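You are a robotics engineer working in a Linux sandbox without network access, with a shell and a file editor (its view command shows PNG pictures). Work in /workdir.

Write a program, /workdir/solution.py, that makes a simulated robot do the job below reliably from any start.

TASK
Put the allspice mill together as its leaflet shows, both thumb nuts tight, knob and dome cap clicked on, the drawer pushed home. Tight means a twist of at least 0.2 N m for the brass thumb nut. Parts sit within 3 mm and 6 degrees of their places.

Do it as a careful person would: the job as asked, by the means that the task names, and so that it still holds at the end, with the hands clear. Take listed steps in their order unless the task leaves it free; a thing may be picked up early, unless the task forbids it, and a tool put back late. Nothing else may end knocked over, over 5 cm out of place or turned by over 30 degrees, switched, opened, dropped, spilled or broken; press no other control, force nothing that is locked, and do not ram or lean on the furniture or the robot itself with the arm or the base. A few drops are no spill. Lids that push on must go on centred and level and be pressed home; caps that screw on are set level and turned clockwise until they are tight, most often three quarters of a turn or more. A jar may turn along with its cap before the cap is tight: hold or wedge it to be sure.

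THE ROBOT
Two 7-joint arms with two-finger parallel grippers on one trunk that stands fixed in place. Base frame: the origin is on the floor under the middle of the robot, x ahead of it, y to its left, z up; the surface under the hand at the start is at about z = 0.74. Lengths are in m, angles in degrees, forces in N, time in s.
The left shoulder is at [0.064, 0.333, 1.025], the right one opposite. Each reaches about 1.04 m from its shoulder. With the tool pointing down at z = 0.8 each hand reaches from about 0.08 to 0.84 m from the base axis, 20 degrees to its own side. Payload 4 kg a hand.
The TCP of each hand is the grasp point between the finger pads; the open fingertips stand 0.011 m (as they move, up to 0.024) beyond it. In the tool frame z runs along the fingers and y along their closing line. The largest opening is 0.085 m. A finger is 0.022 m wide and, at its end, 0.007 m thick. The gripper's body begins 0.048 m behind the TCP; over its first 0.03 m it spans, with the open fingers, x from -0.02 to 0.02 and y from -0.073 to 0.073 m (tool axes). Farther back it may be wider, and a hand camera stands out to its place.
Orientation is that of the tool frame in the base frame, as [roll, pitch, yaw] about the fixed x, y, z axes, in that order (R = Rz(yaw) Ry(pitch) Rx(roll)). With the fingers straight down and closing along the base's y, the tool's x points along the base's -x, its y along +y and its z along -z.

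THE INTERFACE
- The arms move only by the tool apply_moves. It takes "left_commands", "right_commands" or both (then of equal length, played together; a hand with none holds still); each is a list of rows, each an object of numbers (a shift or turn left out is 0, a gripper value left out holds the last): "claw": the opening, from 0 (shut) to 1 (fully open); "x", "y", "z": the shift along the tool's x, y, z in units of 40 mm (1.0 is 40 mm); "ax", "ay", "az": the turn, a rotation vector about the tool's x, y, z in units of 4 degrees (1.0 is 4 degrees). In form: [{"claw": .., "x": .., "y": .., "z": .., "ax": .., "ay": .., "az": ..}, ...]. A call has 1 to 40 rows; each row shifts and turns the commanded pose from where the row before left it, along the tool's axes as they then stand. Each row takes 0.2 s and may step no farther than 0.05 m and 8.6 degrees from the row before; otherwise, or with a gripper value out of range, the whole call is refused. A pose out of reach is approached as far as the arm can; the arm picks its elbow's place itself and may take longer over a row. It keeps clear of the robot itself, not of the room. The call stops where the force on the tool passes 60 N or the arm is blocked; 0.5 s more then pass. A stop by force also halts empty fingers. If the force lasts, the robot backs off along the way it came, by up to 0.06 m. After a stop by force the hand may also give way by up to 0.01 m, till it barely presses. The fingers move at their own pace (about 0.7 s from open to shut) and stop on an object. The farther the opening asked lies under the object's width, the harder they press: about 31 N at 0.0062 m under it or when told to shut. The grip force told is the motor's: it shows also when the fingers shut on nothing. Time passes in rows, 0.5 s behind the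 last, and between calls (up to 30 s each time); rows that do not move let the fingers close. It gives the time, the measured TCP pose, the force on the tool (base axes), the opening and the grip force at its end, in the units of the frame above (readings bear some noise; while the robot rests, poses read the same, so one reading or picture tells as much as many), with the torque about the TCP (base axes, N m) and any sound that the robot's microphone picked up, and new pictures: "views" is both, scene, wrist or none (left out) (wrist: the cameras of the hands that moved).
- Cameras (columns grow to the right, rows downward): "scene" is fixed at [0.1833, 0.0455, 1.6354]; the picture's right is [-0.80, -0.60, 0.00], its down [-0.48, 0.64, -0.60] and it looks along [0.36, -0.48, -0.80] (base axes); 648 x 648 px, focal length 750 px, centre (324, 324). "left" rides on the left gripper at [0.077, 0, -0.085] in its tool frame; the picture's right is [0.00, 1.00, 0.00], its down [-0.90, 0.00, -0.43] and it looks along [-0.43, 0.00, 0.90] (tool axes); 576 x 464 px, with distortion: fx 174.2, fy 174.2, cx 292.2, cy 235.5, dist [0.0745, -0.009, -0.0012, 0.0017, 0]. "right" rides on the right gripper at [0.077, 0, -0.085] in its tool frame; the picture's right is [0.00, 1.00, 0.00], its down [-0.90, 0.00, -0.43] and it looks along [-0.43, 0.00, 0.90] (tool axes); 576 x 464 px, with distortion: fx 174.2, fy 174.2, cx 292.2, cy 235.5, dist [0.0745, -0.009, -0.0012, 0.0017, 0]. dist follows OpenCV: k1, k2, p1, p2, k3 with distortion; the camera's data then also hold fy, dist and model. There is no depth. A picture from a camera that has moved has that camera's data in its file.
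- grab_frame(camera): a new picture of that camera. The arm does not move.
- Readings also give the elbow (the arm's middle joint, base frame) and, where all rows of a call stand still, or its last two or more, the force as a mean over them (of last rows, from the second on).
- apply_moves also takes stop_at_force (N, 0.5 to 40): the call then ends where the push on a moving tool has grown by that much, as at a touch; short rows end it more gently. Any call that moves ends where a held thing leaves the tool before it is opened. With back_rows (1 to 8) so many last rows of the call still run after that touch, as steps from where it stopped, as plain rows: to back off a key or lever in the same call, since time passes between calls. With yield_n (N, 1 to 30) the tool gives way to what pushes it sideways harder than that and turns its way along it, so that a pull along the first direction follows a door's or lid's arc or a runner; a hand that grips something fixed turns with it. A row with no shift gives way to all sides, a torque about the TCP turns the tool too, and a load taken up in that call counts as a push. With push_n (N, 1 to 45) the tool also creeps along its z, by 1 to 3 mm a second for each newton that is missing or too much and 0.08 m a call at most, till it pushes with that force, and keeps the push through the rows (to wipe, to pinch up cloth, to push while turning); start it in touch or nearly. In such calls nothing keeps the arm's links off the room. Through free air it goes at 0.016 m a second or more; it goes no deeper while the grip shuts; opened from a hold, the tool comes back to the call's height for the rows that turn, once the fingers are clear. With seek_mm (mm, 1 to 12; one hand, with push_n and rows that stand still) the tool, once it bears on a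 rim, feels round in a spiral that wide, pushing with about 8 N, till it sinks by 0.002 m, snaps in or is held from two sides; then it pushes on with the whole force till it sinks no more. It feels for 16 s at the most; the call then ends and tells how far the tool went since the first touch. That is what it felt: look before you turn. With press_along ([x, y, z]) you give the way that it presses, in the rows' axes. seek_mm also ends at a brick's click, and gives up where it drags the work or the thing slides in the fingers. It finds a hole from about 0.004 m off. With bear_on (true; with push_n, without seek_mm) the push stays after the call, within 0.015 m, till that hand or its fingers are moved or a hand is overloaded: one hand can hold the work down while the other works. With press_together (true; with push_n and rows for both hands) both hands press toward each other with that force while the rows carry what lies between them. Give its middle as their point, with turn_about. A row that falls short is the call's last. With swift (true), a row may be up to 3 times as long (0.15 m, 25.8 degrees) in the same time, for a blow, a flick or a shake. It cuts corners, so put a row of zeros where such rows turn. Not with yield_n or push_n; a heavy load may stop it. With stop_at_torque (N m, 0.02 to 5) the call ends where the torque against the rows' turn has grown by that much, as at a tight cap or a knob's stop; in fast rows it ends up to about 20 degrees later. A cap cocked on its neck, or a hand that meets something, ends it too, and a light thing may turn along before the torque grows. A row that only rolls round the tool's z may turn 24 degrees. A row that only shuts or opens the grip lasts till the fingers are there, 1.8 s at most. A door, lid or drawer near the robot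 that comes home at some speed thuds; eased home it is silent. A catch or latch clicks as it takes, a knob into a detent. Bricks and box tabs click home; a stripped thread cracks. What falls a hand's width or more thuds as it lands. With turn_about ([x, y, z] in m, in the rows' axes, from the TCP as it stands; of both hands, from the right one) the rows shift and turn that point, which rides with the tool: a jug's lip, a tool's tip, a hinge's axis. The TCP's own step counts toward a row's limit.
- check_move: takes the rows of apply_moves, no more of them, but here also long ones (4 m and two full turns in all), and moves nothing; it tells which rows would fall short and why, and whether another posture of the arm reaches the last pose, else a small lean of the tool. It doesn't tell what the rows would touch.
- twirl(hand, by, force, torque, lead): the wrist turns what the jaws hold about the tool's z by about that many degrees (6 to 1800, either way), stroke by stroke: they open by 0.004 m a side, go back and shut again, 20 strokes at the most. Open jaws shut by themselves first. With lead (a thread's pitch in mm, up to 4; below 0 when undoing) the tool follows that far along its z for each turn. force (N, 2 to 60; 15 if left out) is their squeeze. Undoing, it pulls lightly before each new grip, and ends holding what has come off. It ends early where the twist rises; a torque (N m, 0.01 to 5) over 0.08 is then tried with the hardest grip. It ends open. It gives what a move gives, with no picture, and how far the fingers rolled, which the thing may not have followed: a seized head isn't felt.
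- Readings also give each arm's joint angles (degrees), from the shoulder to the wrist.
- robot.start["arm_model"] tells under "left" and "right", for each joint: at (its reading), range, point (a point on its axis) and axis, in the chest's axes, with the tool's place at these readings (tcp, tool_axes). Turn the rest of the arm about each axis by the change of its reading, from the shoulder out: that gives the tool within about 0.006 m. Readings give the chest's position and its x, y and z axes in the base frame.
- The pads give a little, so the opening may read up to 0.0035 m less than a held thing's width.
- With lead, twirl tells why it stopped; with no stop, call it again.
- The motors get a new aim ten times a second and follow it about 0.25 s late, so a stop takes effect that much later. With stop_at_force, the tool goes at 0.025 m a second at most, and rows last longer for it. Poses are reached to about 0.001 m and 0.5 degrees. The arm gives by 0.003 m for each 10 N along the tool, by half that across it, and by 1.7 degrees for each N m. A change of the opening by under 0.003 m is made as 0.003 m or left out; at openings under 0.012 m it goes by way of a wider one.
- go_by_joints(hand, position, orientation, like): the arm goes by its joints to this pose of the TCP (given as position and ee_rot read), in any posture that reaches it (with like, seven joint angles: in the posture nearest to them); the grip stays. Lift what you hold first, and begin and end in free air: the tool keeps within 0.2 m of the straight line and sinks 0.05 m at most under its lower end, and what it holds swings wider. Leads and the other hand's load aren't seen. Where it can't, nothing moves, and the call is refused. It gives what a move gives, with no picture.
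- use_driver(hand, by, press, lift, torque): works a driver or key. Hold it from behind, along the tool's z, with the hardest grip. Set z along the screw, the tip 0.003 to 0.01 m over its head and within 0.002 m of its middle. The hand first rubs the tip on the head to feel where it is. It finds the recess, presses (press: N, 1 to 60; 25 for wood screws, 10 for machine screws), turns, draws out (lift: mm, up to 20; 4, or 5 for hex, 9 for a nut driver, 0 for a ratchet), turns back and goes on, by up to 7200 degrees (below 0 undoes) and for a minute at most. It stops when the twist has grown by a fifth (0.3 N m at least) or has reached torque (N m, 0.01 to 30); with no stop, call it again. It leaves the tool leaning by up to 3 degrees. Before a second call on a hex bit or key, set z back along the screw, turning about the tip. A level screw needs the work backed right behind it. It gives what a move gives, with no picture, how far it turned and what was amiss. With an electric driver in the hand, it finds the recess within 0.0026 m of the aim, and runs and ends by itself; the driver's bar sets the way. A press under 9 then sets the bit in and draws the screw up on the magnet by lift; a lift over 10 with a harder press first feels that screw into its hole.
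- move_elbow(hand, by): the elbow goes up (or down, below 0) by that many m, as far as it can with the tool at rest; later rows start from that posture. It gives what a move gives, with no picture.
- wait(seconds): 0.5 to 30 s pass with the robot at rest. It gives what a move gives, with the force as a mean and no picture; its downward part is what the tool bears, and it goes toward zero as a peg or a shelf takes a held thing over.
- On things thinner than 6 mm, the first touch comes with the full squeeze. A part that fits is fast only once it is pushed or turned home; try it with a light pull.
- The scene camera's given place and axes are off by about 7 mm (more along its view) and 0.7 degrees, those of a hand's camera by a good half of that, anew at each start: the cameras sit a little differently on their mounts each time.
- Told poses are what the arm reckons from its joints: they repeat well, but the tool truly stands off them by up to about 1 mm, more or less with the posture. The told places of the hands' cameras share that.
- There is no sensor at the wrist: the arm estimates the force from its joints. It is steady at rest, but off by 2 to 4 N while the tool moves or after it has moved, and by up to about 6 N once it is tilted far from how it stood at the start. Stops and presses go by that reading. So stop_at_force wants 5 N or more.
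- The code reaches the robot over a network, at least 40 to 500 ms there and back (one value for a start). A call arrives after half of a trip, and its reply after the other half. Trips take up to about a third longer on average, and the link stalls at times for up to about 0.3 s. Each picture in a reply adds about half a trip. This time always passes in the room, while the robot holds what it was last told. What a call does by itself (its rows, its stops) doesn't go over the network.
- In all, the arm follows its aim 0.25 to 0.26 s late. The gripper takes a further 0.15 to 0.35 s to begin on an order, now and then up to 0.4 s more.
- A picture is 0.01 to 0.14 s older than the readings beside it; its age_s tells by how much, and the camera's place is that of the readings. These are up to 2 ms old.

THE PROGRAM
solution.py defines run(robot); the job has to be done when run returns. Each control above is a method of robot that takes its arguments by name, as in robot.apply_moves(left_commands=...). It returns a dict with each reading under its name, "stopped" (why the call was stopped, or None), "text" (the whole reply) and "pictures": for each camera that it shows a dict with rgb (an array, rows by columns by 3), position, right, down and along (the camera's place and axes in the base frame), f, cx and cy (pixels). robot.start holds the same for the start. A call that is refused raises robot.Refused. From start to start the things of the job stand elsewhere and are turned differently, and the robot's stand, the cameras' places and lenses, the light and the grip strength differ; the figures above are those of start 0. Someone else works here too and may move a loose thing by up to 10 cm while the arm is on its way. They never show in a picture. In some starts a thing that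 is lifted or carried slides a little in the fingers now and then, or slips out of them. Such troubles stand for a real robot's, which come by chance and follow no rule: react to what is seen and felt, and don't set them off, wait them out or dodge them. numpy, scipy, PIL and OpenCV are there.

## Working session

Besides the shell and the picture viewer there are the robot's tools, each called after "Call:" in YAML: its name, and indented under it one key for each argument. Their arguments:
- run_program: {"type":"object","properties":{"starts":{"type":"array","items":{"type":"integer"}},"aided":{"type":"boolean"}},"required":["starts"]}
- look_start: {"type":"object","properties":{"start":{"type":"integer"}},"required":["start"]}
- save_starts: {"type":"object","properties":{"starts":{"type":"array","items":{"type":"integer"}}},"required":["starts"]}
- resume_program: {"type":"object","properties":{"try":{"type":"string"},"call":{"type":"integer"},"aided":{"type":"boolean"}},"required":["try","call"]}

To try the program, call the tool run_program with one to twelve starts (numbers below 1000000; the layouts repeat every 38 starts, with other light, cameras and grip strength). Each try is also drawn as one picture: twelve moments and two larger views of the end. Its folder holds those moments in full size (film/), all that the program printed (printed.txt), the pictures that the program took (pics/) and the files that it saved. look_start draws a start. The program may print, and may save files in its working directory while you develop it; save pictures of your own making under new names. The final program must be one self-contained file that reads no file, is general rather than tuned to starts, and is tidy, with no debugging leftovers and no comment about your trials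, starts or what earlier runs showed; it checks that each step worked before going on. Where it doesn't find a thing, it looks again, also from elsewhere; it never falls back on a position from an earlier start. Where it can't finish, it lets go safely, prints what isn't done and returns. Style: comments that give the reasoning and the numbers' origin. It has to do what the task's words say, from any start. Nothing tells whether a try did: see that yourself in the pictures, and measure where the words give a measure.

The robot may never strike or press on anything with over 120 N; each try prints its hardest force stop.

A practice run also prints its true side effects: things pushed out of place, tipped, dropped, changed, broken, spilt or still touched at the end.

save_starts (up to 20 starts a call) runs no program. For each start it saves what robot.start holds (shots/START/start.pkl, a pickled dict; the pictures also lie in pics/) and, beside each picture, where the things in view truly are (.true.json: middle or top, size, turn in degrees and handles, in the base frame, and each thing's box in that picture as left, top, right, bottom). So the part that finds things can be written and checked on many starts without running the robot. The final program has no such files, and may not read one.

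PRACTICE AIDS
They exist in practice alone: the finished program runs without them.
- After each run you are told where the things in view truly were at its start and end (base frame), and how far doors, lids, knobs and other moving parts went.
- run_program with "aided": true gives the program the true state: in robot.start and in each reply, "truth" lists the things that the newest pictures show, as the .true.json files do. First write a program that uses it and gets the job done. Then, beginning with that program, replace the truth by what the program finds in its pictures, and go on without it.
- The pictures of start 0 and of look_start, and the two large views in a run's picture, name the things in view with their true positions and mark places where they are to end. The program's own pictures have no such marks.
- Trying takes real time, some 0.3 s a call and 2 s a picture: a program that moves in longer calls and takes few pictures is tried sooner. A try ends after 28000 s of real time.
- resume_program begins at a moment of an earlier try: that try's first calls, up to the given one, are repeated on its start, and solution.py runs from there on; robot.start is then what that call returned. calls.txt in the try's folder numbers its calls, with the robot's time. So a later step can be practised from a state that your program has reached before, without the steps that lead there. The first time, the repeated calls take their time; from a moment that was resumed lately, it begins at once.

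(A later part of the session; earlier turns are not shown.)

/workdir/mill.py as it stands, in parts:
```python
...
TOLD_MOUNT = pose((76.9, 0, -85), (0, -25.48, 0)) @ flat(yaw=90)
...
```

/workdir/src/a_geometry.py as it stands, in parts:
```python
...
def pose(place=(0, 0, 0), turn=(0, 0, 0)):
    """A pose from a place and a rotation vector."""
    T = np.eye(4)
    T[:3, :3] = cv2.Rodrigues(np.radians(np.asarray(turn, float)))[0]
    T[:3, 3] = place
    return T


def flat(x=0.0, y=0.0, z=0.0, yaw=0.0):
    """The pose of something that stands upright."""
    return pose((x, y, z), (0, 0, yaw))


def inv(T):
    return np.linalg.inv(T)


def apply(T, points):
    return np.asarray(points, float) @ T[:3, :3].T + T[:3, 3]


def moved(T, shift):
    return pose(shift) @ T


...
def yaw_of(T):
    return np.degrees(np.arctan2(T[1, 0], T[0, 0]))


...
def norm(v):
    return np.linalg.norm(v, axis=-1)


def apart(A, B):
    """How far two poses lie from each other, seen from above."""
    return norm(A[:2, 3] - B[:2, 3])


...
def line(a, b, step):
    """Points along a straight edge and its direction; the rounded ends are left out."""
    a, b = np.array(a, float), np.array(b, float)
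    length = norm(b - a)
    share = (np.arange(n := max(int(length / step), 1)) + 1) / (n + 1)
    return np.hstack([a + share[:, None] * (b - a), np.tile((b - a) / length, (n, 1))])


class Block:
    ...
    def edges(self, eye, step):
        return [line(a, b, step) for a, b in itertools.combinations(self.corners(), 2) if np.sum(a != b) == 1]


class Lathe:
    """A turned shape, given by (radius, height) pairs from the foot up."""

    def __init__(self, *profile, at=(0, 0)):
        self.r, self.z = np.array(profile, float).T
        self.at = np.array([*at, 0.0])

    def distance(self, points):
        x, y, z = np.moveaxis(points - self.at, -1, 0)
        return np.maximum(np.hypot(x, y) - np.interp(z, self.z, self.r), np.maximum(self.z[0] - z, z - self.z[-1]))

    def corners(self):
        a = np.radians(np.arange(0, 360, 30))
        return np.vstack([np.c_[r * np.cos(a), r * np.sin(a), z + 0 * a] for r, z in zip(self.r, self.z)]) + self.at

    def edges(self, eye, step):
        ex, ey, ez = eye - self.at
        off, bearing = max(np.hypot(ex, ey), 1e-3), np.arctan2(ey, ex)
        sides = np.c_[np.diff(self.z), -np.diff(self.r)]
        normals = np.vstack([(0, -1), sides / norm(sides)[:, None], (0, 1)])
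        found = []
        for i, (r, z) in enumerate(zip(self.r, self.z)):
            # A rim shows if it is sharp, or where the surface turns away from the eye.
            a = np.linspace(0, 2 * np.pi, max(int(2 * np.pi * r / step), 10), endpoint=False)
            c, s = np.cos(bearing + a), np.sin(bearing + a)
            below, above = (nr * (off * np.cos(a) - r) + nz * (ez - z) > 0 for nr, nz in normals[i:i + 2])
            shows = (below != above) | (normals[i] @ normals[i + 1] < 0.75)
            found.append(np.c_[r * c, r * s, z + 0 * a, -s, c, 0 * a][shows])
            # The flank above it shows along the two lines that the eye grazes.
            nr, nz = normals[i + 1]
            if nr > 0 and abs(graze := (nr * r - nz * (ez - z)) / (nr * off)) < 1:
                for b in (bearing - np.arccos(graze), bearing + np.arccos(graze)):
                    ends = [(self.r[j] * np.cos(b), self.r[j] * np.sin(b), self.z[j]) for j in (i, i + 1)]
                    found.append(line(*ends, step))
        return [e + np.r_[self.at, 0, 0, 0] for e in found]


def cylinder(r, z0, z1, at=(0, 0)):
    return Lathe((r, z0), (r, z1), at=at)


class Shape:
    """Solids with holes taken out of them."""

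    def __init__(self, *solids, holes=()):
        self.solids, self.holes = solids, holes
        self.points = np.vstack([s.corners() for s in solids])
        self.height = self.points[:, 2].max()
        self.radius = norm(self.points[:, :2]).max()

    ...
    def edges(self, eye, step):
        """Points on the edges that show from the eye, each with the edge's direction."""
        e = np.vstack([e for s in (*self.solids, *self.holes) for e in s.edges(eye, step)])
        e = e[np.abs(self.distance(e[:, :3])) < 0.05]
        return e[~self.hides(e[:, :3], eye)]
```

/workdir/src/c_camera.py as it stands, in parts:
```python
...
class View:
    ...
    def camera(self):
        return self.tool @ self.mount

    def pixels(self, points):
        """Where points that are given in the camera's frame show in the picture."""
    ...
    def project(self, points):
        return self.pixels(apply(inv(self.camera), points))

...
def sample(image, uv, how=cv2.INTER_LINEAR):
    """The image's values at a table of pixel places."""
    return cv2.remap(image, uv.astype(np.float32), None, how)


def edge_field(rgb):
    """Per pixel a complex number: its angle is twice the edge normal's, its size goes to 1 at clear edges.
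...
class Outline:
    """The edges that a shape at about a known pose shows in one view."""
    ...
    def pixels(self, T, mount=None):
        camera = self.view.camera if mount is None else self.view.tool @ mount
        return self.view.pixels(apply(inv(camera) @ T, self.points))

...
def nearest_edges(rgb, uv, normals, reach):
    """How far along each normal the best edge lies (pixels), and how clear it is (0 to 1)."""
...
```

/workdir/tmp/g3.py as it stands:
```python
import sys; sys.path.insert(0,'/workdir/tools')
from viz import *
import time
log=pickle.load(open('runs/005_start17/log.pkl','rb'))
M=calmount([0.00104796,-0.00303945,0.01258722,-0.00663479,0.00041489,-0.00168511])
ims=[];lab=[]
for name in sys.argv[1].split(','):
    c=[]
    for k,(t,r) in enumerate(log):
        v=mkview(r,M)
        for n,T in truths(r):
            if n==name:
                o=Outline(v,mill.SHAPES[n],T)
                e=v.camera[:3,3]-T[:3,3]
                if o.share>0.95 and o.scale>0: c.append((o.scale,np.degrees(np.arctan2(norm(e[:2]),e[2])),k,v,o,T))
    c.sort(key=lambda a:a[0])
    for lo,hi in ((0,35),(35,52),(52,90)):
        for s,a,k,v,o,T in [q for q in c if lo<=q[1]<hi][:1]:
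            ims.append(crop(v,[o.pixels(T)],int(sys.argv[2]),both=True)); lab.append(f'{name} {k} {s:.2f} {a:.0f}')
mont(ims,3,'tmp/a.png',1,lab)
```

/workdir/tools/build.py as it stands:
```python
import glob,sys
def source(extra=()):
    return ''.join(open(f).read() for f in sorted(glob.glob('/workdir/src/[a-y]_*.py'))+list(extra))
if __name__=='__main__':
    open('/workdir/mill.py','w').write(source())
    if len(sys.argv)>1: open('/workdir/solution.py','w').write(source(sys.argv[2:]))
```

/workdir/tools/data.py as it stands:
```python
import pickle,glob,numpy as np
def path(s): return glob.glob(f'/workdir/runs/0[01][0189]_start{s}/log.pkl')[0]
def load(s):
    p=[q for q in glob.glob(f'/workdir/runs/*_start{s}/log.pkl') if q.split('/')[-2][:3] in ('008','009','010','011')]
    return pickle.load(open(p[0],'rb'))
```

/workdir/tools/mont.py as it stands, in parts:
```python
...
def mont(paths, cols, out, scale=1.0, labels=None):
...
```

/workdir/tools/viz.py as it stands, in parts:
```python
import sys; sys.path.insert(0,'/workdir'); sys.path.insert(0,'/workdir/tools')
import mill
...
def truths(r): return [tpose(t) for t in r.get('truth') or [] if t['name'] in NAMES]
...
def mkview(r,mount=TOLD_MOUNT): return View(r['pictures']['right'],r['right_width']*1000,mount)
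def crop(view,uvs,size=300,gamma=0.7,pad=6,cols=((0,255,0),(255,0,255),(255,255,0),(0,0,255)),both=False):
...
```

View /workdir/tmp/a.png

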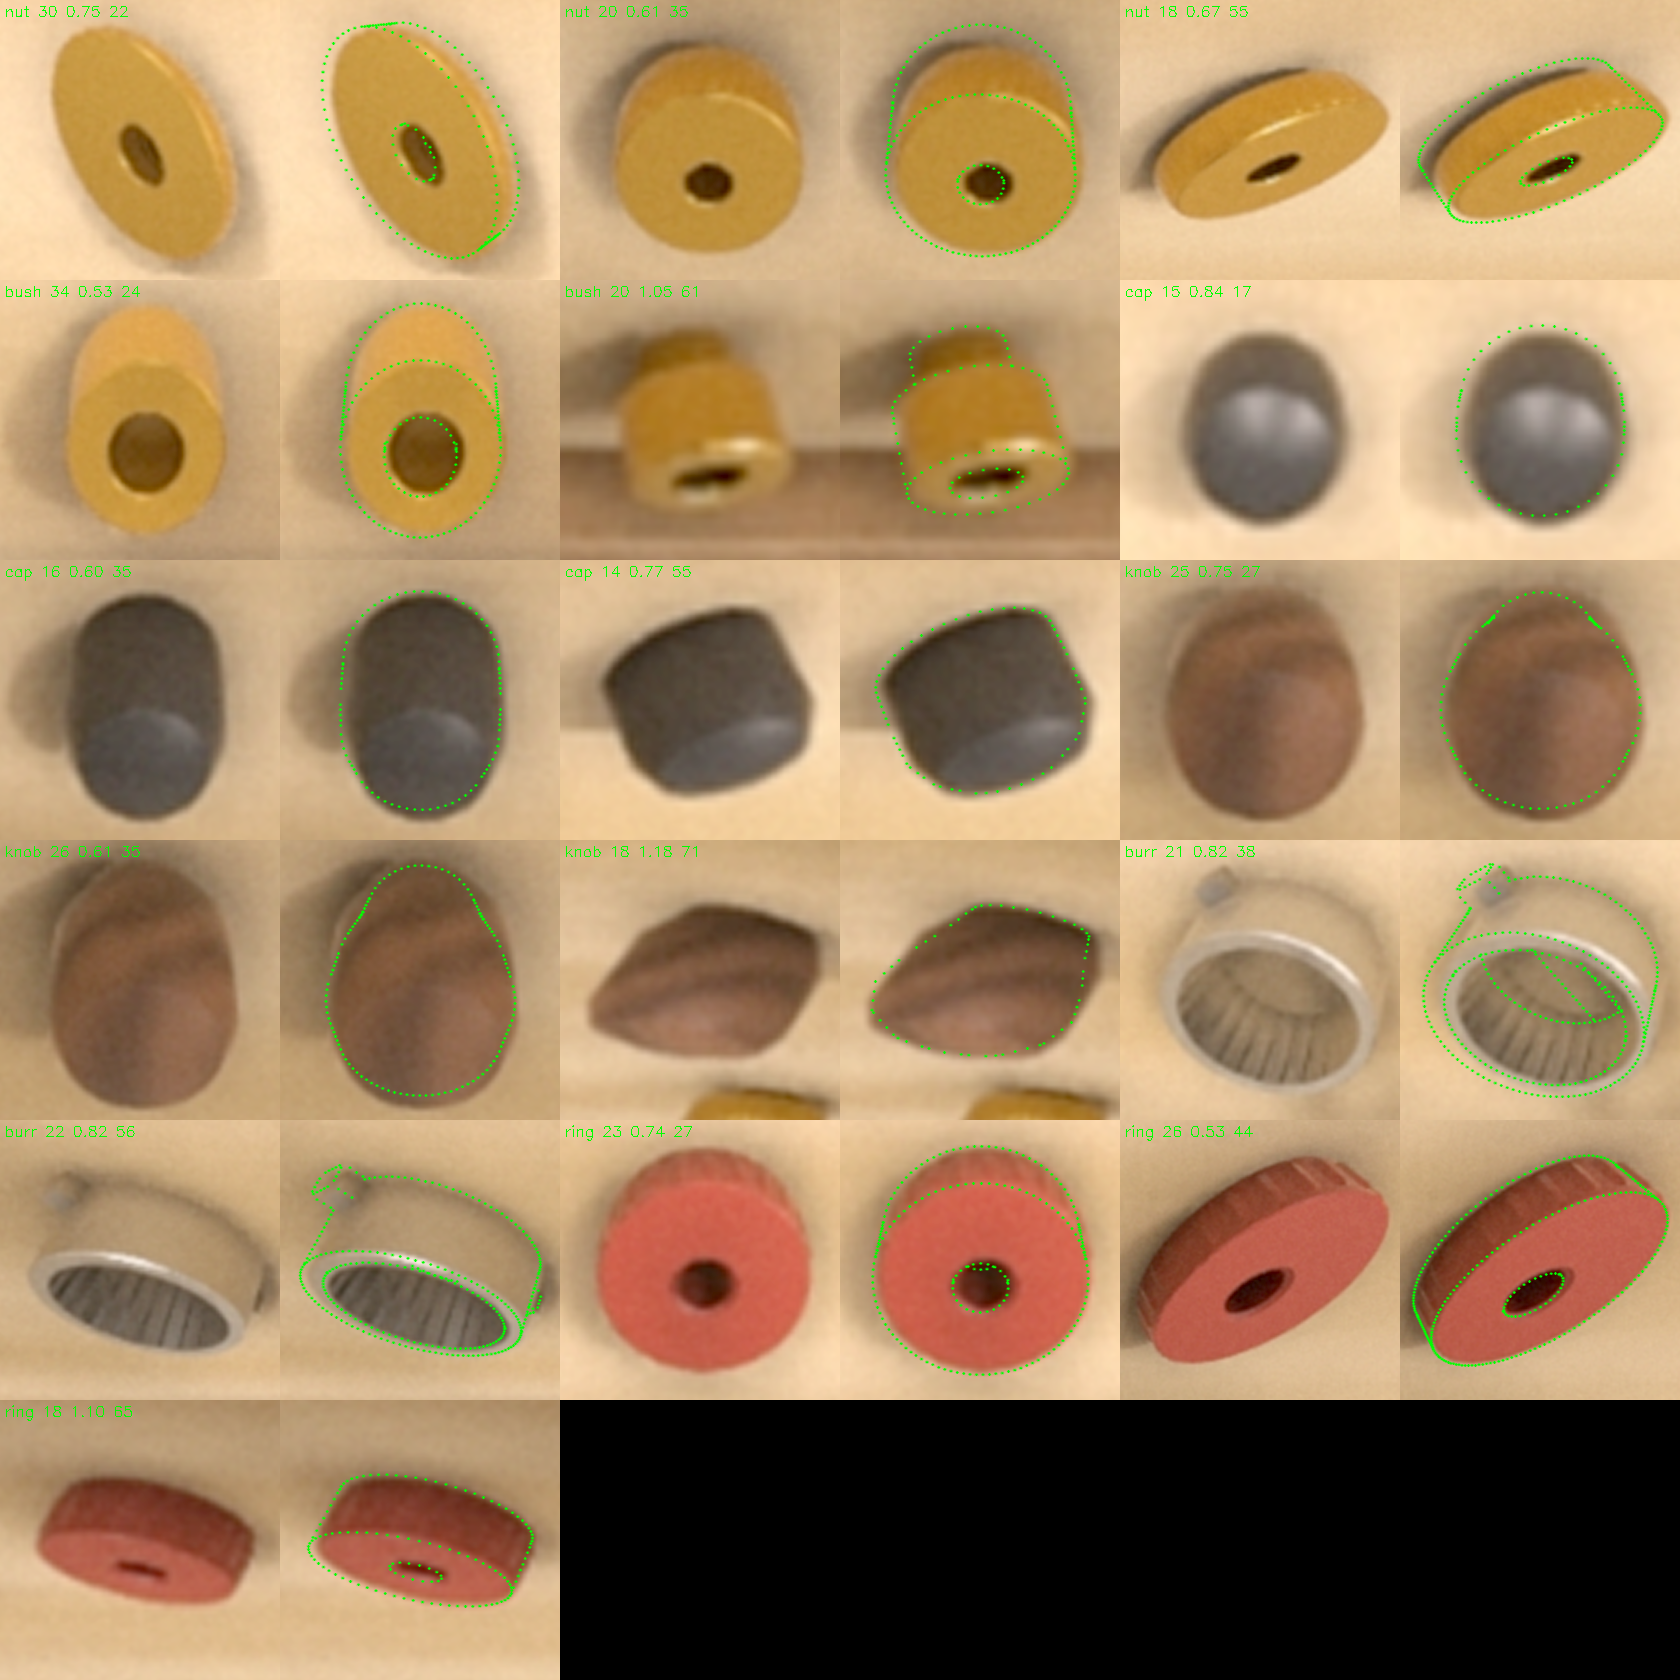

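```bash
cd /workdir; python3 tmp/g3.py box,crank,drawer,spindle 420; python3 - <<'E'
import cv2
a=cv2.imread('/workdir/tmp/a.png'); print(a.shape); cv2.imwrite('/workdir/tmp/a.png',cv2.resize(a,None,fx=0.8,fy=0.8,interpolation=cv2.INTER_AREA))
E
```

```text
(1680, 2520, 3)
```

View /workdir/tmp/a.png

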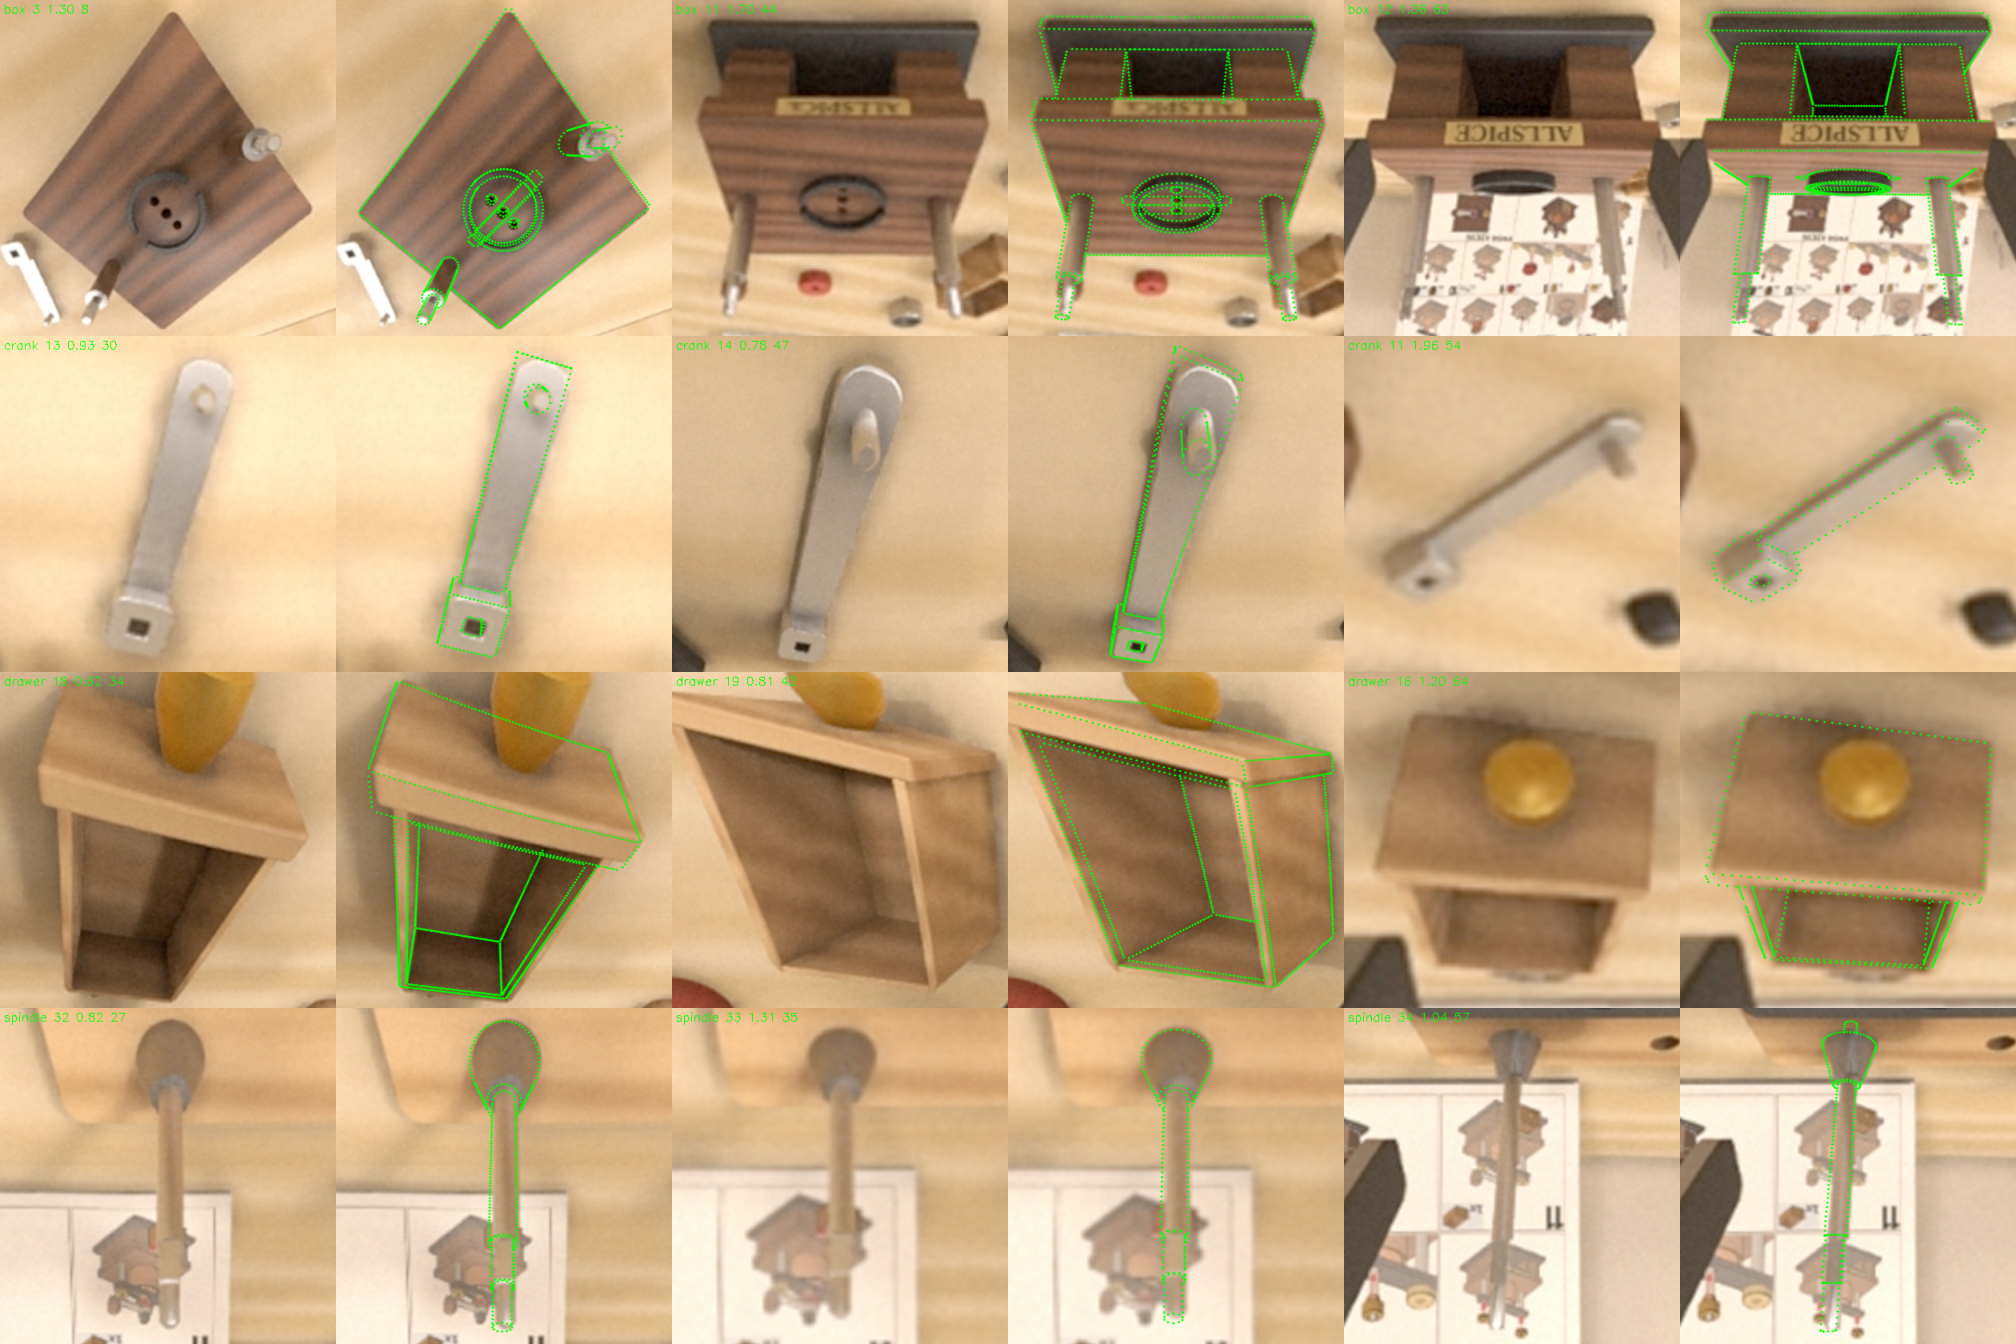

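```bash
cd /workdir; python3 - <<'E'
import re
s=open('src/a_geometry.py').read()
a=s.index('class Lathe:'); b=s.index('class Shape:')
s=s[:a]+'''class Lathe:
    """A turned shape, given by (radius, height) pairs from the foot up; `at` is its pose in the part."""

    def __init__(self, *profile, at=flat()):
        self.r, self.z = np.array(profile, float).T
        self.at, self.back = at, inv(at)

    def distance(self, points):
        x, y, z = np.moveaxis(apply(self.back, points), -1, 0)
        return np.maximum(np.hypot(x, y) - np.interp(z, self.z, self.r), np.maximum(self.z[0] - z, z - self.z[-1]))

    def corners(self):
        a = np.radians(np.arange(0, 360, 30))
        return apply(self.at, np.vstack([np.c_[r * np.cos(a), r * np.sin(a), z + 0 * a] for r, z in zip(self.r, self.z)]))

    def edges(self, eye, step):
        ex, ey, ez = apply(self.back, eye)
        off, bearing = max(np.hypot(ex, ey), 1e-3), np.arctan2(ey, ex)
        sides = np.c_[np.diff(self.z), -np.diff(self.r)]
        normals = np.vstack([(0, -1), sides / norm(sides)[:, None], (0, 1)])
        found = []
        for i, (r, z) in enumerate(zip(self.r, self.z)):
            # A rim shows if it is sharp, or where the surface turns away from the eye.
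            a = np.linspace(0, 2 * np.pi, max(int(2 * np.pi * r / step), 4), endpoint=False)
            c, s = np.cos(bearing + a), np.sin(bearing + a)
            below, above = (nr * (off * np.cos(a) - r) + nz * (ez - z) > 0 for nr, nz in normals[i:i + 2])
            shows = (below != above) | (normals[i] @ normals[i + 1] < 0.6)
            found.append(np.c_[r * c, r * s, z + 0 * a, -s, c, 0 * a][shows])
            # The flank above it shows along the two lines that the eye grazes.
            nr, nz = normals[i + 1]
            if nr > 0 and abs(graze := (nr * r - nz * (ez - z)) / (nr * off)) < 1:
                for b in (bearing - np.arccos(graze), bearing + np.arccos(graze)):
                    ends = [(self.r[j] * np.cos(b), self.r[j] * np.sin(b), self.z[j]) for j in (i, i + 1)]
                    found.append(line(*ends, step))
        e = np.vstack(found)
        return np.hstack([apply(self.at, e[:, :3]), e[:, 3:] @ self.at[:3, :3].T])


def cylinder(r, z0, z1, x=0, y=0):
    return Lathe((r, z0), (r, z1), at=flat(x, y))


'''+s[b:]
s=s.replace('''        return [line(a, b, step) for a, b in itertools.combinations(self.corners(), 2) if np.sum(a != b) == 1]''','''        return np.vstack([line(a, b, step) for a, b in itertools.combinations(self.corners(), 2) if np.sum(a != b) == 1])''')
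s=s.replace('''        e = np.vstack([e for s in (*self.solids, *self.holes) for e in s.edges(eye, step)])
        e = e[np.abs(self.distance(e[:, :3])) < 0.05]
''','''        e = np.vstack([s.edges(eye, step) for s in (*self.solids, *self.holes)])
        inside = self.distance(e[:, None, :3] + Block(*[(-0.3, 0.3)] * 3).corners()) < 0
        e = e[inside.any(axis=1) & ~inside.all(axis=1)]  # on the surface, neither buried nor in thin air
''')
open('src/a_geometry.py','w').write(s)
E
cat > src/b_parts.py <<'E'


def around(half):
    return -half, half


MAKE = dict(
        box=lambda d: Shape(Block(around(d['bx']), around(d['by']), (0, d['bh'])),
                  Block(around(d['wx']), (d['w0'], d['w1']), (d['bh'], d['sz'])),
                  Block(around(d['sx']), (d['s0'], d['s1']), (d['sz'], d['top'])),
                  cylinder(d['cr'], d['top'], d['ch']),
                  *[cylinder(r, z0, z1, x) for x in around(d['px']) for r, z0, z1 in ((d['pr'], d['top'], d['pz']), (d['tr'], d['pz'], d['tz']))],
                  holes=[cylinder(d['ci'], d['top'], d['ch']+1), Block(around(30), around(d['slot']), (d['top'], d['ch']+1)),
                         *[cylinder(d['hr'], 56, d['top'], 0, y) for y in (-d['hy'], 0, d['hy'])],
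                         Block(around(d['ox']), (d['w0'], 30), (d['bh'], d['oz']))]),
        burr=lambda d: Shape(cylinder(d['r'], 0, d['h']), Block(around(d['l']), around(d['w']), (0, d['z'])), holes=[Lathe((d['i0'], 0), (d['i'], d['h']))]),
        hopper=lambda d: Shape(cylinder(d['r'], 0, d['h']), holes=[cylinder(d['i'], 0, d['h'])]),
        nut=lambda d: Shape(cylinder(d['r0'], 0, d['z']), cylinder(d['r'], d['z'], d['h']), holes=[cylinder(d['i'], 0, d['h'])]),
        ring=lambda d: Shape(cylinder(d['r'], d['z'], d['h']), holes=[cylinder(d['i'], 0, d['h'])]),
        bush=lambda d: Shape(cylinder(d['s'], 0, d['z']), cylinder(d['r'], d['z'], d['h']), holes=[cylinder(d['i'], 0, d['h'])]),
        cap=lambda d: Shape(Lathe((d['r0'], 0), (d['r1'], d['z']), (d['r2'], 17), (0.5, d['h']))),
        knob=lambda d: Shape(Lathe((d['k0'], 0), (d['k1'], 6), (d['k2'], 12), (d['k3'], 18), (d['k4'], 23), (d['k5'], 26.5), (0.5, d['h']))),
        crank=lambda d: Shape(Block(around(d['x']), around(d['y']), (0, d['h'])), Block((d['x'], d['l']), around(d['w']), (0, d['a1'])), cylinder(d['w'], 0, d['a1'], d['l']),
                    cylinder(d['r'], d['a1'], d['t'], d['p']), holes=[Block(around(d['q']), around(d['q']), (0, d['h']))]),
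        bridge=lambda d: Shape(Block(around(d['x']), around(d['y']), (d['z'], d['h'])),
                     holes=[cylinder(r, d['z'], d['h'], x) for x, r in ((-d['p'], d['r']), (0, d['m']), (d['p'], d['r']))]),
        spindle=lambda d: Shape(cylinder(3, 0, d['e1']), Lathe((d['e2'], d['e1']), (d['e3'], d['e4'])), cylinder(d['e5'], d['e4'], d['e6']),
                      Block(around(d['e7']), around(d['e7']), (d['e6'], d['e8'])), cylinder(d['e9'], d['e8'], d['ea'])),
        drawer=lambda d: Shape(Block(around(d['x']), (-27, d['d2']), (0, d['h'])), Block(around(d['f']), (d['d0'], -27), (d['g0'], d['g'])),
                     Lathe((d['n0'], 0), (d['n1'], 7), (d['n2'], 11), (d['n3'], 15), (d['n4'], 18), (0.5, d['n5']), at=pose((0, d['d0'], d['nz']), (90, 0, 0))),
                     holes=[Block(around(d['i']), (-27, d['d4']), (d['fl'], d['h']))]),
    )

DIMS = dict(box=dict(bx=70, by=70, bh=11, wx=58, w0=-58, w1=58, sz=54, sx=65, s0=-62, s1=62, top=68, cr=24, ch=74, px=52, pr=6, pz=114, tr=3, tz=133, ci=20.5, slot=4, hr=3, hy=10, ox=27, oz=53),
    burr=dict(r=19.5, h=20, l=24, w=3.5, z=6, i=16.5, i0=13.5), hopper=dict(r=28.5, h=46, i=24.5), nut=dict(r0=10, z=3, r=13, h=14, i=3.2), ring=dict(r=17, z=0, h=14, i=4.4),
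    bush=dict(s=6, z=8, r=9.5, h=20, i=4.3), cap=dict(r0=9, r1=9, z=14.5, r2=5, h=18), knob=dict(k0=10, k1=10.8, k2=12, k3=12.5, k4=11.3, k5=7, h=28),
    crank=dict(x=10, y=10, h=13, l=73, w=7.5, a1=4.5, r=2.5, t=19, p=72, q=3.3), bridge=dict(x=66, y=12, z=0, h=8, p=52, r=3.5, m=6.5),
    spindle=dict(e1=12, e2=12.5, e3=6, e4=32, e5=4, e6=91, e7=3, e8=105, e9=2.5, ea=117.5),
    drawer=dict(x=25, d0=-33, d2=53, h=37, f=29, g0=0, g=40, i=22.5, d4=50.5, fl=3, n0=5, n1=6, n2=9.5, n3=9.5, n4=6, n5=20, nz=20))
import os, pickle
if os.path.exists('/workdir/tmp/dims.pkl'):
    for _n, _d in pickle.load(open('/workdir/tmp/dims.pkl', 'rb'))['dims'].items():
        if _n in DIMS: DIMS[_n].update({k: v for k, v in _d.items() if k in DIMS[_n]})
SHAPES = {n: MAKE[n](DIMS[n]) for n in MAKE}
E
python3 tools/build.py
cat > tools/learn.py <<'E'
# joint fit of part sizes, finger edges, camera mounts
import sys; sys.path.insert(0,'/workdir/tools')
from viz import *
import os, copy, time
from scipy.spatial import cKDTree
from multiprocessing import Pool
FING=dict(fa=-10.0,fb=10.3,fc=9.5,fd=10.5,fe=6.3,fr=-26.3,ff=22,fg=-52,fv=-54.3,fx=22)
def fingers(d):
    y=42.55; L=[]
    for s in (1,-1):
        L+=[line((d['fa'],s*y,-25),(d['fa'],s*y,5),1.2),line((-7,s*y,d['fb']),(7,s*y,d['fb']),1.0),line((d['fc'],s*(y+1),d['fb']),(d['fc'],s*(y+6),d['fb']),.6),
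            line((d['fd'],s*(y+d['fe']),2),(d['fd'],s*(y+d['fe']),8),1.0),line((d['fd'],s*y,-25),(d['fd'],s*y,6),1.5),line((d['fd'],s*(y+1),d['fr']),(d['fd'],s*(y+6),d['fr']),.6),
            line((d['ff'],s*7,d['fg']),(d['ff'],s*11.5,d['fg']),.4),line((d['fx'],s*1,d['fv']),(d['ff'],s*5.5,d['fg']-0.2),.5)]
    return np.vstack(L)
def dataset(s):
    if s==38: return pickle.load(open('/workdir/runs/005_start17/log.pkl','rb'))
    return load(s)
def composite(views):
    v=copy.copy(views[0]); v.rgb=np.percentile([q.rgb[230:] for q in views],75,axis=0).astype(np.float32); v.rgb=np.concatenate([np.zeros((230,576,3),np.float32),v.rgb]); v.tool=np.eye(4); return v
def nrm(v,M,P,t):
    a=v.pixels(apply(inv(M),P)); d=v.pixels(apply(inv(M),P+0.1*t))-a
    return a,d[:,::-1]*(1,-1)/np.maximum(norm(d),1e-9)[:,None]
def work(arg):
    s,st,dims,reach=arg
    log=dataset(s)
    if st is None:
        c=pickle.load(open('/workdir/tmp/ba.pkl','rb'))[17 if s==38 else s]
        st=dict(m=np.r_[c[:3]*1000,np.degrees(c[3:])],z=0.0,P={})
        cv=composite([mkview(r) for t,r in log]); e=fingers(dims['fing']); Q=edge_field(cv.rgb); best=[]
        a,n=nrm(cv,TOLD_MOUNT@pose(st['m'][:3],st['m'][3:]),e[:,:3],e[:,3:]); k=np.c_[n[:,0]**2-n[:,1]**2,2*n[:,0]*n[:,1]]
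        G=np.array(list(itertools.product(np.arange(-4,4.1,.5),np.arange(-4,4.1,.5),np.arange(-6,6.1,1))))
        pc=apply(inv(TOLD_MOUNT@pose(st['m'][:3],st['m'][3:])),e[:,:3])
        sc=(sample(Q,cv.pixels(pc[None]-G[:,None]))*k).sum(2).mean(1)
        st['m'][:3]+=G[sc.argmax()]
    M=TOLD_MOUNT@pose(st['m'][:3],st['m'][3:])
    keys=[(n,k) for n in dims for k in dims[n]]; gi={k:i for i,k in enumerate(keys)}
    shp={n:mill.MAKE[n](dims[n]) for n in mill.MAKE}
    pert={n:{k:mill.MAKE[n]({**dims[n],k:dims[n][k]+0.02}) for k in dims[n]} for n in mill.MAKE}
    obs=[]
    for t,r in log:
        v=mkview(r,M); things=[]
        for n,T in truths(r):
            key=(n,round(T[0,3]),round(T[1,3]),round(yaw_of(T)))
            if key not in st['P']: st['P'][key]=np.zeros(3)
            things.append((key,n,T))
        def cur(key,T): p=st['P'][key]; return moved(T,(p[0],p[1],st['z']))@flat(yaw=p[2])
        for key,n,T in things:
            Tc=cur(key,T); dep=(inv(v.camera)@Tc)[2,3]
            if dep<60 or dep/174>(2.4 if n in('box','bridge','drawer','hopper') else 1.6): continue
            o=Outline(v,shp[n],Tc,[(shp[n2],cur(k2,T2)) for k2,n2,T2 in things if k2!=key and n2 in('box','hopper','drawer') and apart(T2,T)<200])
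            if o.share>0.6 and len(o.points)>15: obs.append((key,n,Tc,o))
    pk=list(st['P']); NL=7+3*len(pk); NG=len(keys); H=np.zeros((NL+NG,NL+NG)); b=np.zeros(NL+NG); stat={}
    def add(J,idx,r,w,name):
        w=w/(1+(r/max(0.35,reach/5))**2)
        H[np.ix_(idx,idx)]+=J.T@(J*w[:,None]); b[idx]+=J.T@(r*w)
        stat.setdefault(name,[]).append(np.median(abs(r)))
    for key,n,Tc,o in obs:
        v=o.view; uv=o.pixels(Tc); nn=o.normals(Tc); r,w=nearest_edges(v.rgb,uv,nn,reach)
        cols=[]
        for i in range(6):
            d=np.zeros(6); d[i]=0.01; m=st['m']+d; cols.append(o.pixels(Tc,TOLD_MOUNT@pose(m[:3],m[3:])))
        cols+=[o.pixels(moved(Tc,(0,0,.01))),o.pixels(moved(Tc,(.01,0,0))),o.pixels(moved(Tc,(0,.01,0))),o.pixels(Tc@flat(yaw=.01))]
        J=[((c-uv)*nn).sum(1)/.01 for c in cols]
        if n in('nut','ring','bush','cap','knob','hopper'): J[-1]*=0
        eye=apply(inv(Tc),v.camera[:3,3]); step=max(1.5*o.scale,0.8)
        for k in dims[n]:
            S=pert[n][k]; e=np.vstack([q.edges(eye,step) for q in (*S.solids,*S.holes)])
            dd,j=cKDTree(e).query(np.c_[o.points,o.along])
            J.append(np.where(dd<0.08,((v.project(apply(Tc,e[j,:3]))-uv)*nn).sum(1)/.02,0)*(1 if o.scale<1.5 or n=='box' else 0))
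        i0=7+3*pk.index(key)
        add(np.array(J).T,list(range(7))+[i0,i0+1,i0+2]+[NL+gi[n,k] for k in dims[n]],r,w*min(1,120/len(r)),n)
    cv=composite([mkview(r,M) for t,r in log]); e=fingers(dims['fing']); uv,nn=nrm(cv,M,e[:,:3],e[:,3:]); r,w=nearest_edges(cv.rgb,uv,nn,reach+1); J=[]
    for i in range(6):
        d=np.zeros(6); d[i]=0.01; m=st['m']+d; J.append(((nrm(cv,TOLD_MOUNT@pose(m[:3],m[3:]),e[:,:3],e[:,3:])[0]-uv)*nn).sum(1)/.01)
    for k in dims['fing']:
        e2=fingers({**dims['fing'],k:dims['fing'][k]+0.001}); J.append(((nrm(cv,M,e2[:,:3],e2[:,3:])[0]-uv)*nn).sum(1)/.001 if len(e2)==len(e) else 0*r)
    add(np.array(J).T,list(range(6))+[NL+gi['fing',k] for k in dims['fing']],r,w*3,'fing')
    st['fr']=r
    x=np.r_[st['m'],st['z'],np.ravel([st['P'][k] for k in pk])]; pw=(0.3/np.r_[3,3,6,.3,.3,.3,2,[1,1,1]*len(pk)])**2
    H[range(NL),range(NL)]+=pw; b[:NL]-=pw*x
    Hi=np.linalg.inv(H[:NL,:NL]); B=H[:NL,NL:]
    return s,st,pk,Hi@b[:NL],Hi@B,H[NL:,NL:]-B.T@Hi@B,b[NL:]-B.T@Hi@b[:NL],{k:np.median(v) for k,v in stat.items()}
if __name__=='__main__':
    f='/workdir/tmp/dims.pkl'
    dims=copy.deepcopy(mill.DIMS); dims['fing']=dict(FING); S={}
    if os.path.exists(f): D=pickle.load(open(f,'rb')); S=D['S']; dims['fing'].update({k:v for k,v in D['dims']['fing'].items() if k in FING})
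    keys=[(n,k) for n in dims for k in dims[n]]
    for it,reach in enumerate(map(float,sys.argv[1].split(','))):
        t0=time.time()
        with Pool(2) as p: out=p.map(work,[(s,S.get(s),dims,reach) for s in range(39)],1)
        H=sum(o[5] for o in out); b=sum(o[6] for o in out)
        dg=np.linalg.solve(H+np.eye(len(b))*5,b)*(1.3 if S else 0)
        for s,st,pk,a,B,*_ in out:
            d=(a-B@dg)*1.2; st['m']=st['m']+d[:6]; st['z']+=d[6]
            for i,k in enumerate(pk): st['P'][k]=st['P'][k]+d[7+3*i:10+3*i]
            S[s]=st
        for (n,k),d in zip(keys,dg): dims[n][k]+=float(np.clip(d,-1,1))
        print(it,round(time.time()-t0),'step',round(abs(dg).max(),2),{k:round(float(np.median([o[7][k] for o in out if k in o[7]])),2) for k in dims},flush=True)
        pickle.dump(dict(dims=dims,S=S),open(f,'wb'))
    for n in dims: print(n,{k:round(v,2) for k,v in dims[n].items()})
    A=np.array([np.r_[S[s]['m'],S[s]['z']] for s in S]); print(A.mean(0),A.std(0)); print(A[[17,38]])
E
rm -f tmp/dims.pkl; export OMP_NUM_THREADS=1 OPENBLAS_NUM_THREADS=1; timeout 570 python3 tools/learn.py 2.5,2.5,2,2
```

```text
0 46 step 0.0 {'box': 0.68, 'burr': 0.77, 'hopper': 0.71, 'nut': 0.73, 'ring': 0.67, 'bush': 0.76, 'cap': 0.8, 'knob': 0.73, 'crank': 0.65, 'bridge': 0.64, 'spindle': 0.69, 'drawer': 0.72, 'fing': 0.89}
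1 44 step 2.23 {'box': 0.6, 'burr': 0.64, 'hopper': 0.65, 'nut': 0.58, 'ring': 0.47, 'bush': 0.58, 'cap': 0.69, 'knob': 0.45, 'crank': 0.56, 'bridge': 0.46, 'spindle': 0.57, 'drawer': 0.63, 'fing': 0.73}
2 43 step 1.65 {'box': 0.45, 'burr': 0.44, 'hopper': 0.49, 'nut': 0.43, 'ring': 0.28, 'bush': 0.36, 'cap': 0.41, 'knob': 0.3, 'crank': 0.46, 'bridge': 0.34, 'spindle': 0.4, 'drawer': 0.5, 'fing': 0.3}
3 42 step 0.68 {'box': 0.41, 'burr': 0.32, 'hopper': 0.44, 'nut': 0.36, 'ring': 0.26, 'bush': 0.31, 'cap': 0.28, 'knob': 0.28, 'crank': 0.45, 'bridge': 0.3, 'spindle': 0.37, 'drawer': 0.44, 'fing': 0.25}
box {'bx': 69.51, 'by': 69.64, 'bh': 9.9, 'wx': 59.31, 'w0': -57.71, 'w1': 57.79, 'sz': 53.86, 'sx': 65.68, 's0': -62.8, 's1': 62.78, 'top': 67.51, 'cr': 24.06, 'ch': 74.16, 'px': 51.98, 'pr': 5.66, 'pz': 113.79, 'tr': 2.76, 'tz': 132.69, 'ci': 20.97, 'slot': 3.65, 'hr': 2.83, 'hy': 10.17, 'ox': 26.93, 'oz': 53.0}
burr {'r': 19.56, 'h': 19.96, 'l': 24.03, 'w': 3.08, 'z': 6.1, 'i': 16.59, 'i0': 13.88}
hopper {'r': 28.14, 'h': 45.96, 'i': 25.36}
nut {'r0': 9.0, 'z': 4.1, 'r': 12.87, 'h': 13.55, 'i': 3.21}
ring {'r': 16.92, 'z': 0.31, 'h': 13.35, 'i': 4.53}
bush {'s': 5.81, 'z': 7.35, 'r': 9.26, 'h': 19.41, 'i': 4.38}
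cap {'r0': 8.82, 'r1': 8.38, 'z': 13.72, 'r2': 5.15, 'h': 18.0}
knob {'k0': 9.41, 'k1': 11.47, 'k2': 12.15, 'k3': 12.46, 'k4': 11.74, 'k5': 8.91, 'h': 28.0}
crank {'x': 9.8, 'y': 9.76, 'h': 13.26, 'l': 73.29, 'w': 7.45, 'a1': 4.32, 'r': 2.44, 't': 19.02, 'p': 72.05, 'q': 3.26}
bridge {'x': 65.84, 'y': 12.05, 'z': -0.18, 'h': 7.44, 'p': 52.06, 'r': 3.55, 'm': 6.53}
spindle {'e1': 10.69, 'e2': 12.42, 'e3': 5.74, 'e4': 32.35, 'e5': 3.87, 'e6': 91.84, 'e7': 2.95, 'e8': 105.6, 'e9': 2.47, 'ea': 117.88}
drawer {'x': 25.26, 'd0': -33.05, 'd2': 53.68, 'h': 38.21, 'f': 28.81, 'g0': 0.35, 'g': 39.96, 'i': 22.87, 'd4': 51.09, 'fl': 3.42, 'n0': 5.03, 'n1': 6.67, 'n2': 9.29, 'n3': 9.08, 'n4': 6.01, 'n5': 19.62, 'nz': 21.05}
fing {'fa': -10.62, 'fb': 10.33, 'fc': 8.66, 'fd': 13.18, 'fe': 4.26, 'fr': -28.95, 'ff': 24.18, 'fg': -54.03, 'fv': -54.78, 'fx': 22.78}
[-0.08  0.23  0.69 -0.1   0.03 -0.02 -0.42] [2.35 2.07 5.44 0.27 0.2  0.29 0.68]
[[ 1.13 -3.14 12.62 -0.34 -0.03 -0.05 -0.31]
 [ 1.12 -3.22 12.6  -0.36 -0.02 -0.06 -0.02]]
```

```bash
cd /workdir; export OMP_NUM_THREADS=1 OPENBLAS_NUM_THREADS=1; timeout 570 python3 tools/learn.py 2,1.5,1.5,1.5 | tail -18
cat > tmp/g4.py <<'E'
import sys; sys.path.insert(0,'/workdir/tools')
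from learn import *
D=pickle.load(open('/workdir/tmp/dims.pkl','rb')); ims=[]
for s in (17,23,4,30):
    st=D['S'][s]; M=TOLD_MOUNT@pose(st['m'][:3],st['m'][3:]); cv=composite([mkview(r,M) for t,r in load(s)]); e=fingers(D['dims']['fing'])
    cv.rgb=cv.rgb.astype(np.uint8)
    ims.append(crop(cv,[nrm(cv,M,e[:,:3],e[:,3:])[0]],900,0.55)[100:-100])
mont(ims,2,'tmp/a.png')
E
python3 tmp/g4.py
```

```text
2 40 step 0.27 {'box': 0.35, 'burr': 0.3, 'hopper': 0.35, 'nut': 0.29, 'ring': 0.25, 'bush': 0.3, 'cap': 0.24, 'knob': 0.24, 'crank': 0.38, 'bridge': 0.26, 'spindle': 0.3, 'drawer': 0.32, 'fing': 0.17}
3 41 step 0.23 {'box': 0.35, 'burr': 0.28, 'hopper': 0.36, 'nut': 0.28, 'ring': 0.25, 'bush': 0.29, 'cap': 0.22, 'knob': 0.24, 'crank': 0.37, 'bridge': 0.26, 'spindle': 0.3, 'drawer': 0.31, 'fing': 0.17}
box {'bx': 69.39, 'by': 69.64, 'bh': 10.21, 'wx': 59.49, 'w0': -57.64, 'w1': 57.82, 'sz': 53.71, 'sx': 65.87, 's0': -62.96, 's1': 62.89, 'top': 67.55, 'cr': 24.16, 'ch': 74.49, 'px': 52.01, 'pr': 5.66, 'pz': 113.91, 'tr': 2.79, 'tz': 132.41, 'ci': 21.03, 'slot': 3.21, 'hr': 2.8, 'hy': 10.17, 'ox': 26.86, 'oz': 53.0}
burr {'r': 19.65, 'h': 20.07, 'l': 24.04, 'w': 2.99, 'z': 6.29, 'i': 16.6, 'i0': 13.93}
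hopper {'r': 28.13, 'h': 46.15, 'i': 25.88}
nut {'r0': 8.4, 'z': 4.57, 'r': 12.91, 'h': 13.81, 'i': 3.21}
ring {'r': 16.94, 'z': 0.62, 'h': 13.59, 'i': 4.44}
bush {'s': 5.56, 'z': 7.64, 'r': 9.27, 'h': 19.52, 'i': 4.38}
cap {'r0': 8.78, 'r1': 8.46, 'z': 13.09, 'r2': 6.15, 'h': 18.0}
knob {'k0': 8.79, 'k1': 11.41, 'k2': 12.07, 'k3': 12.41, 'k4': 11.83, 'k5': 9.88, 'h': 28.0}
crank {'x': 9.81, 'y': 9.74, 'h': 13.62, 'l': 73.41, 'w': 7.48, 'a1': 4.6, 'r': 2.49, 't': 19.08, 'p': 72.01, 'q': 3.25}
bridge {'x': 65.86, 'y': 12.04, 'z': 0.08, 'h': 7.74, 'p': 52.04, 'r': 3.52, 'm': 6.53}
spindle {'e1': 10.96, 'e2': 12.4, 'e3': 5.69, 'e4': 32.91, 'e5': 3.88, 'e6': 92.25, 'e7': 2.86, 'e8': 106.05, 'e9': 2.53, 'ea': 118.25}
drawer {'x': 25.79, 'd0': -33.54, 'd2': 53.96, 'h': 38.97, 'f': 28.69, 'g0': 0.24, 'g': 39.67, 'i': 22.97, 'd4': 51.15, 'fl': 3.63, 'n0': 4.87, 'n1': 7.56, 'n2': 9.08, 'n3': 8.95, 'n4': 5.52, 'n5': 18.95, 'nz': 21.71}
fing {'fa': -10.55, 'fb': 10.15, 'fc': 8.73, 'fd': 13.3, 'fe': 4.51, 'fr': -29.16, 'ff': 23.99, 'fg': -54.2, 'fv': -55.27, 'fx': 23.3}
[-0.08  0.29  0.52 -0.08  0.04 -0.01 -0.81] [2.34 2.04 5.42 0.27 0.2  0.29 0.89]
[[ 1.09 -3.11 12.36 -0.34 -0.01 -0.06 -0.49]
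 [ 1.09 -3.1  12.38 -0.33 -0.02 -0.07 -0.25]]
```

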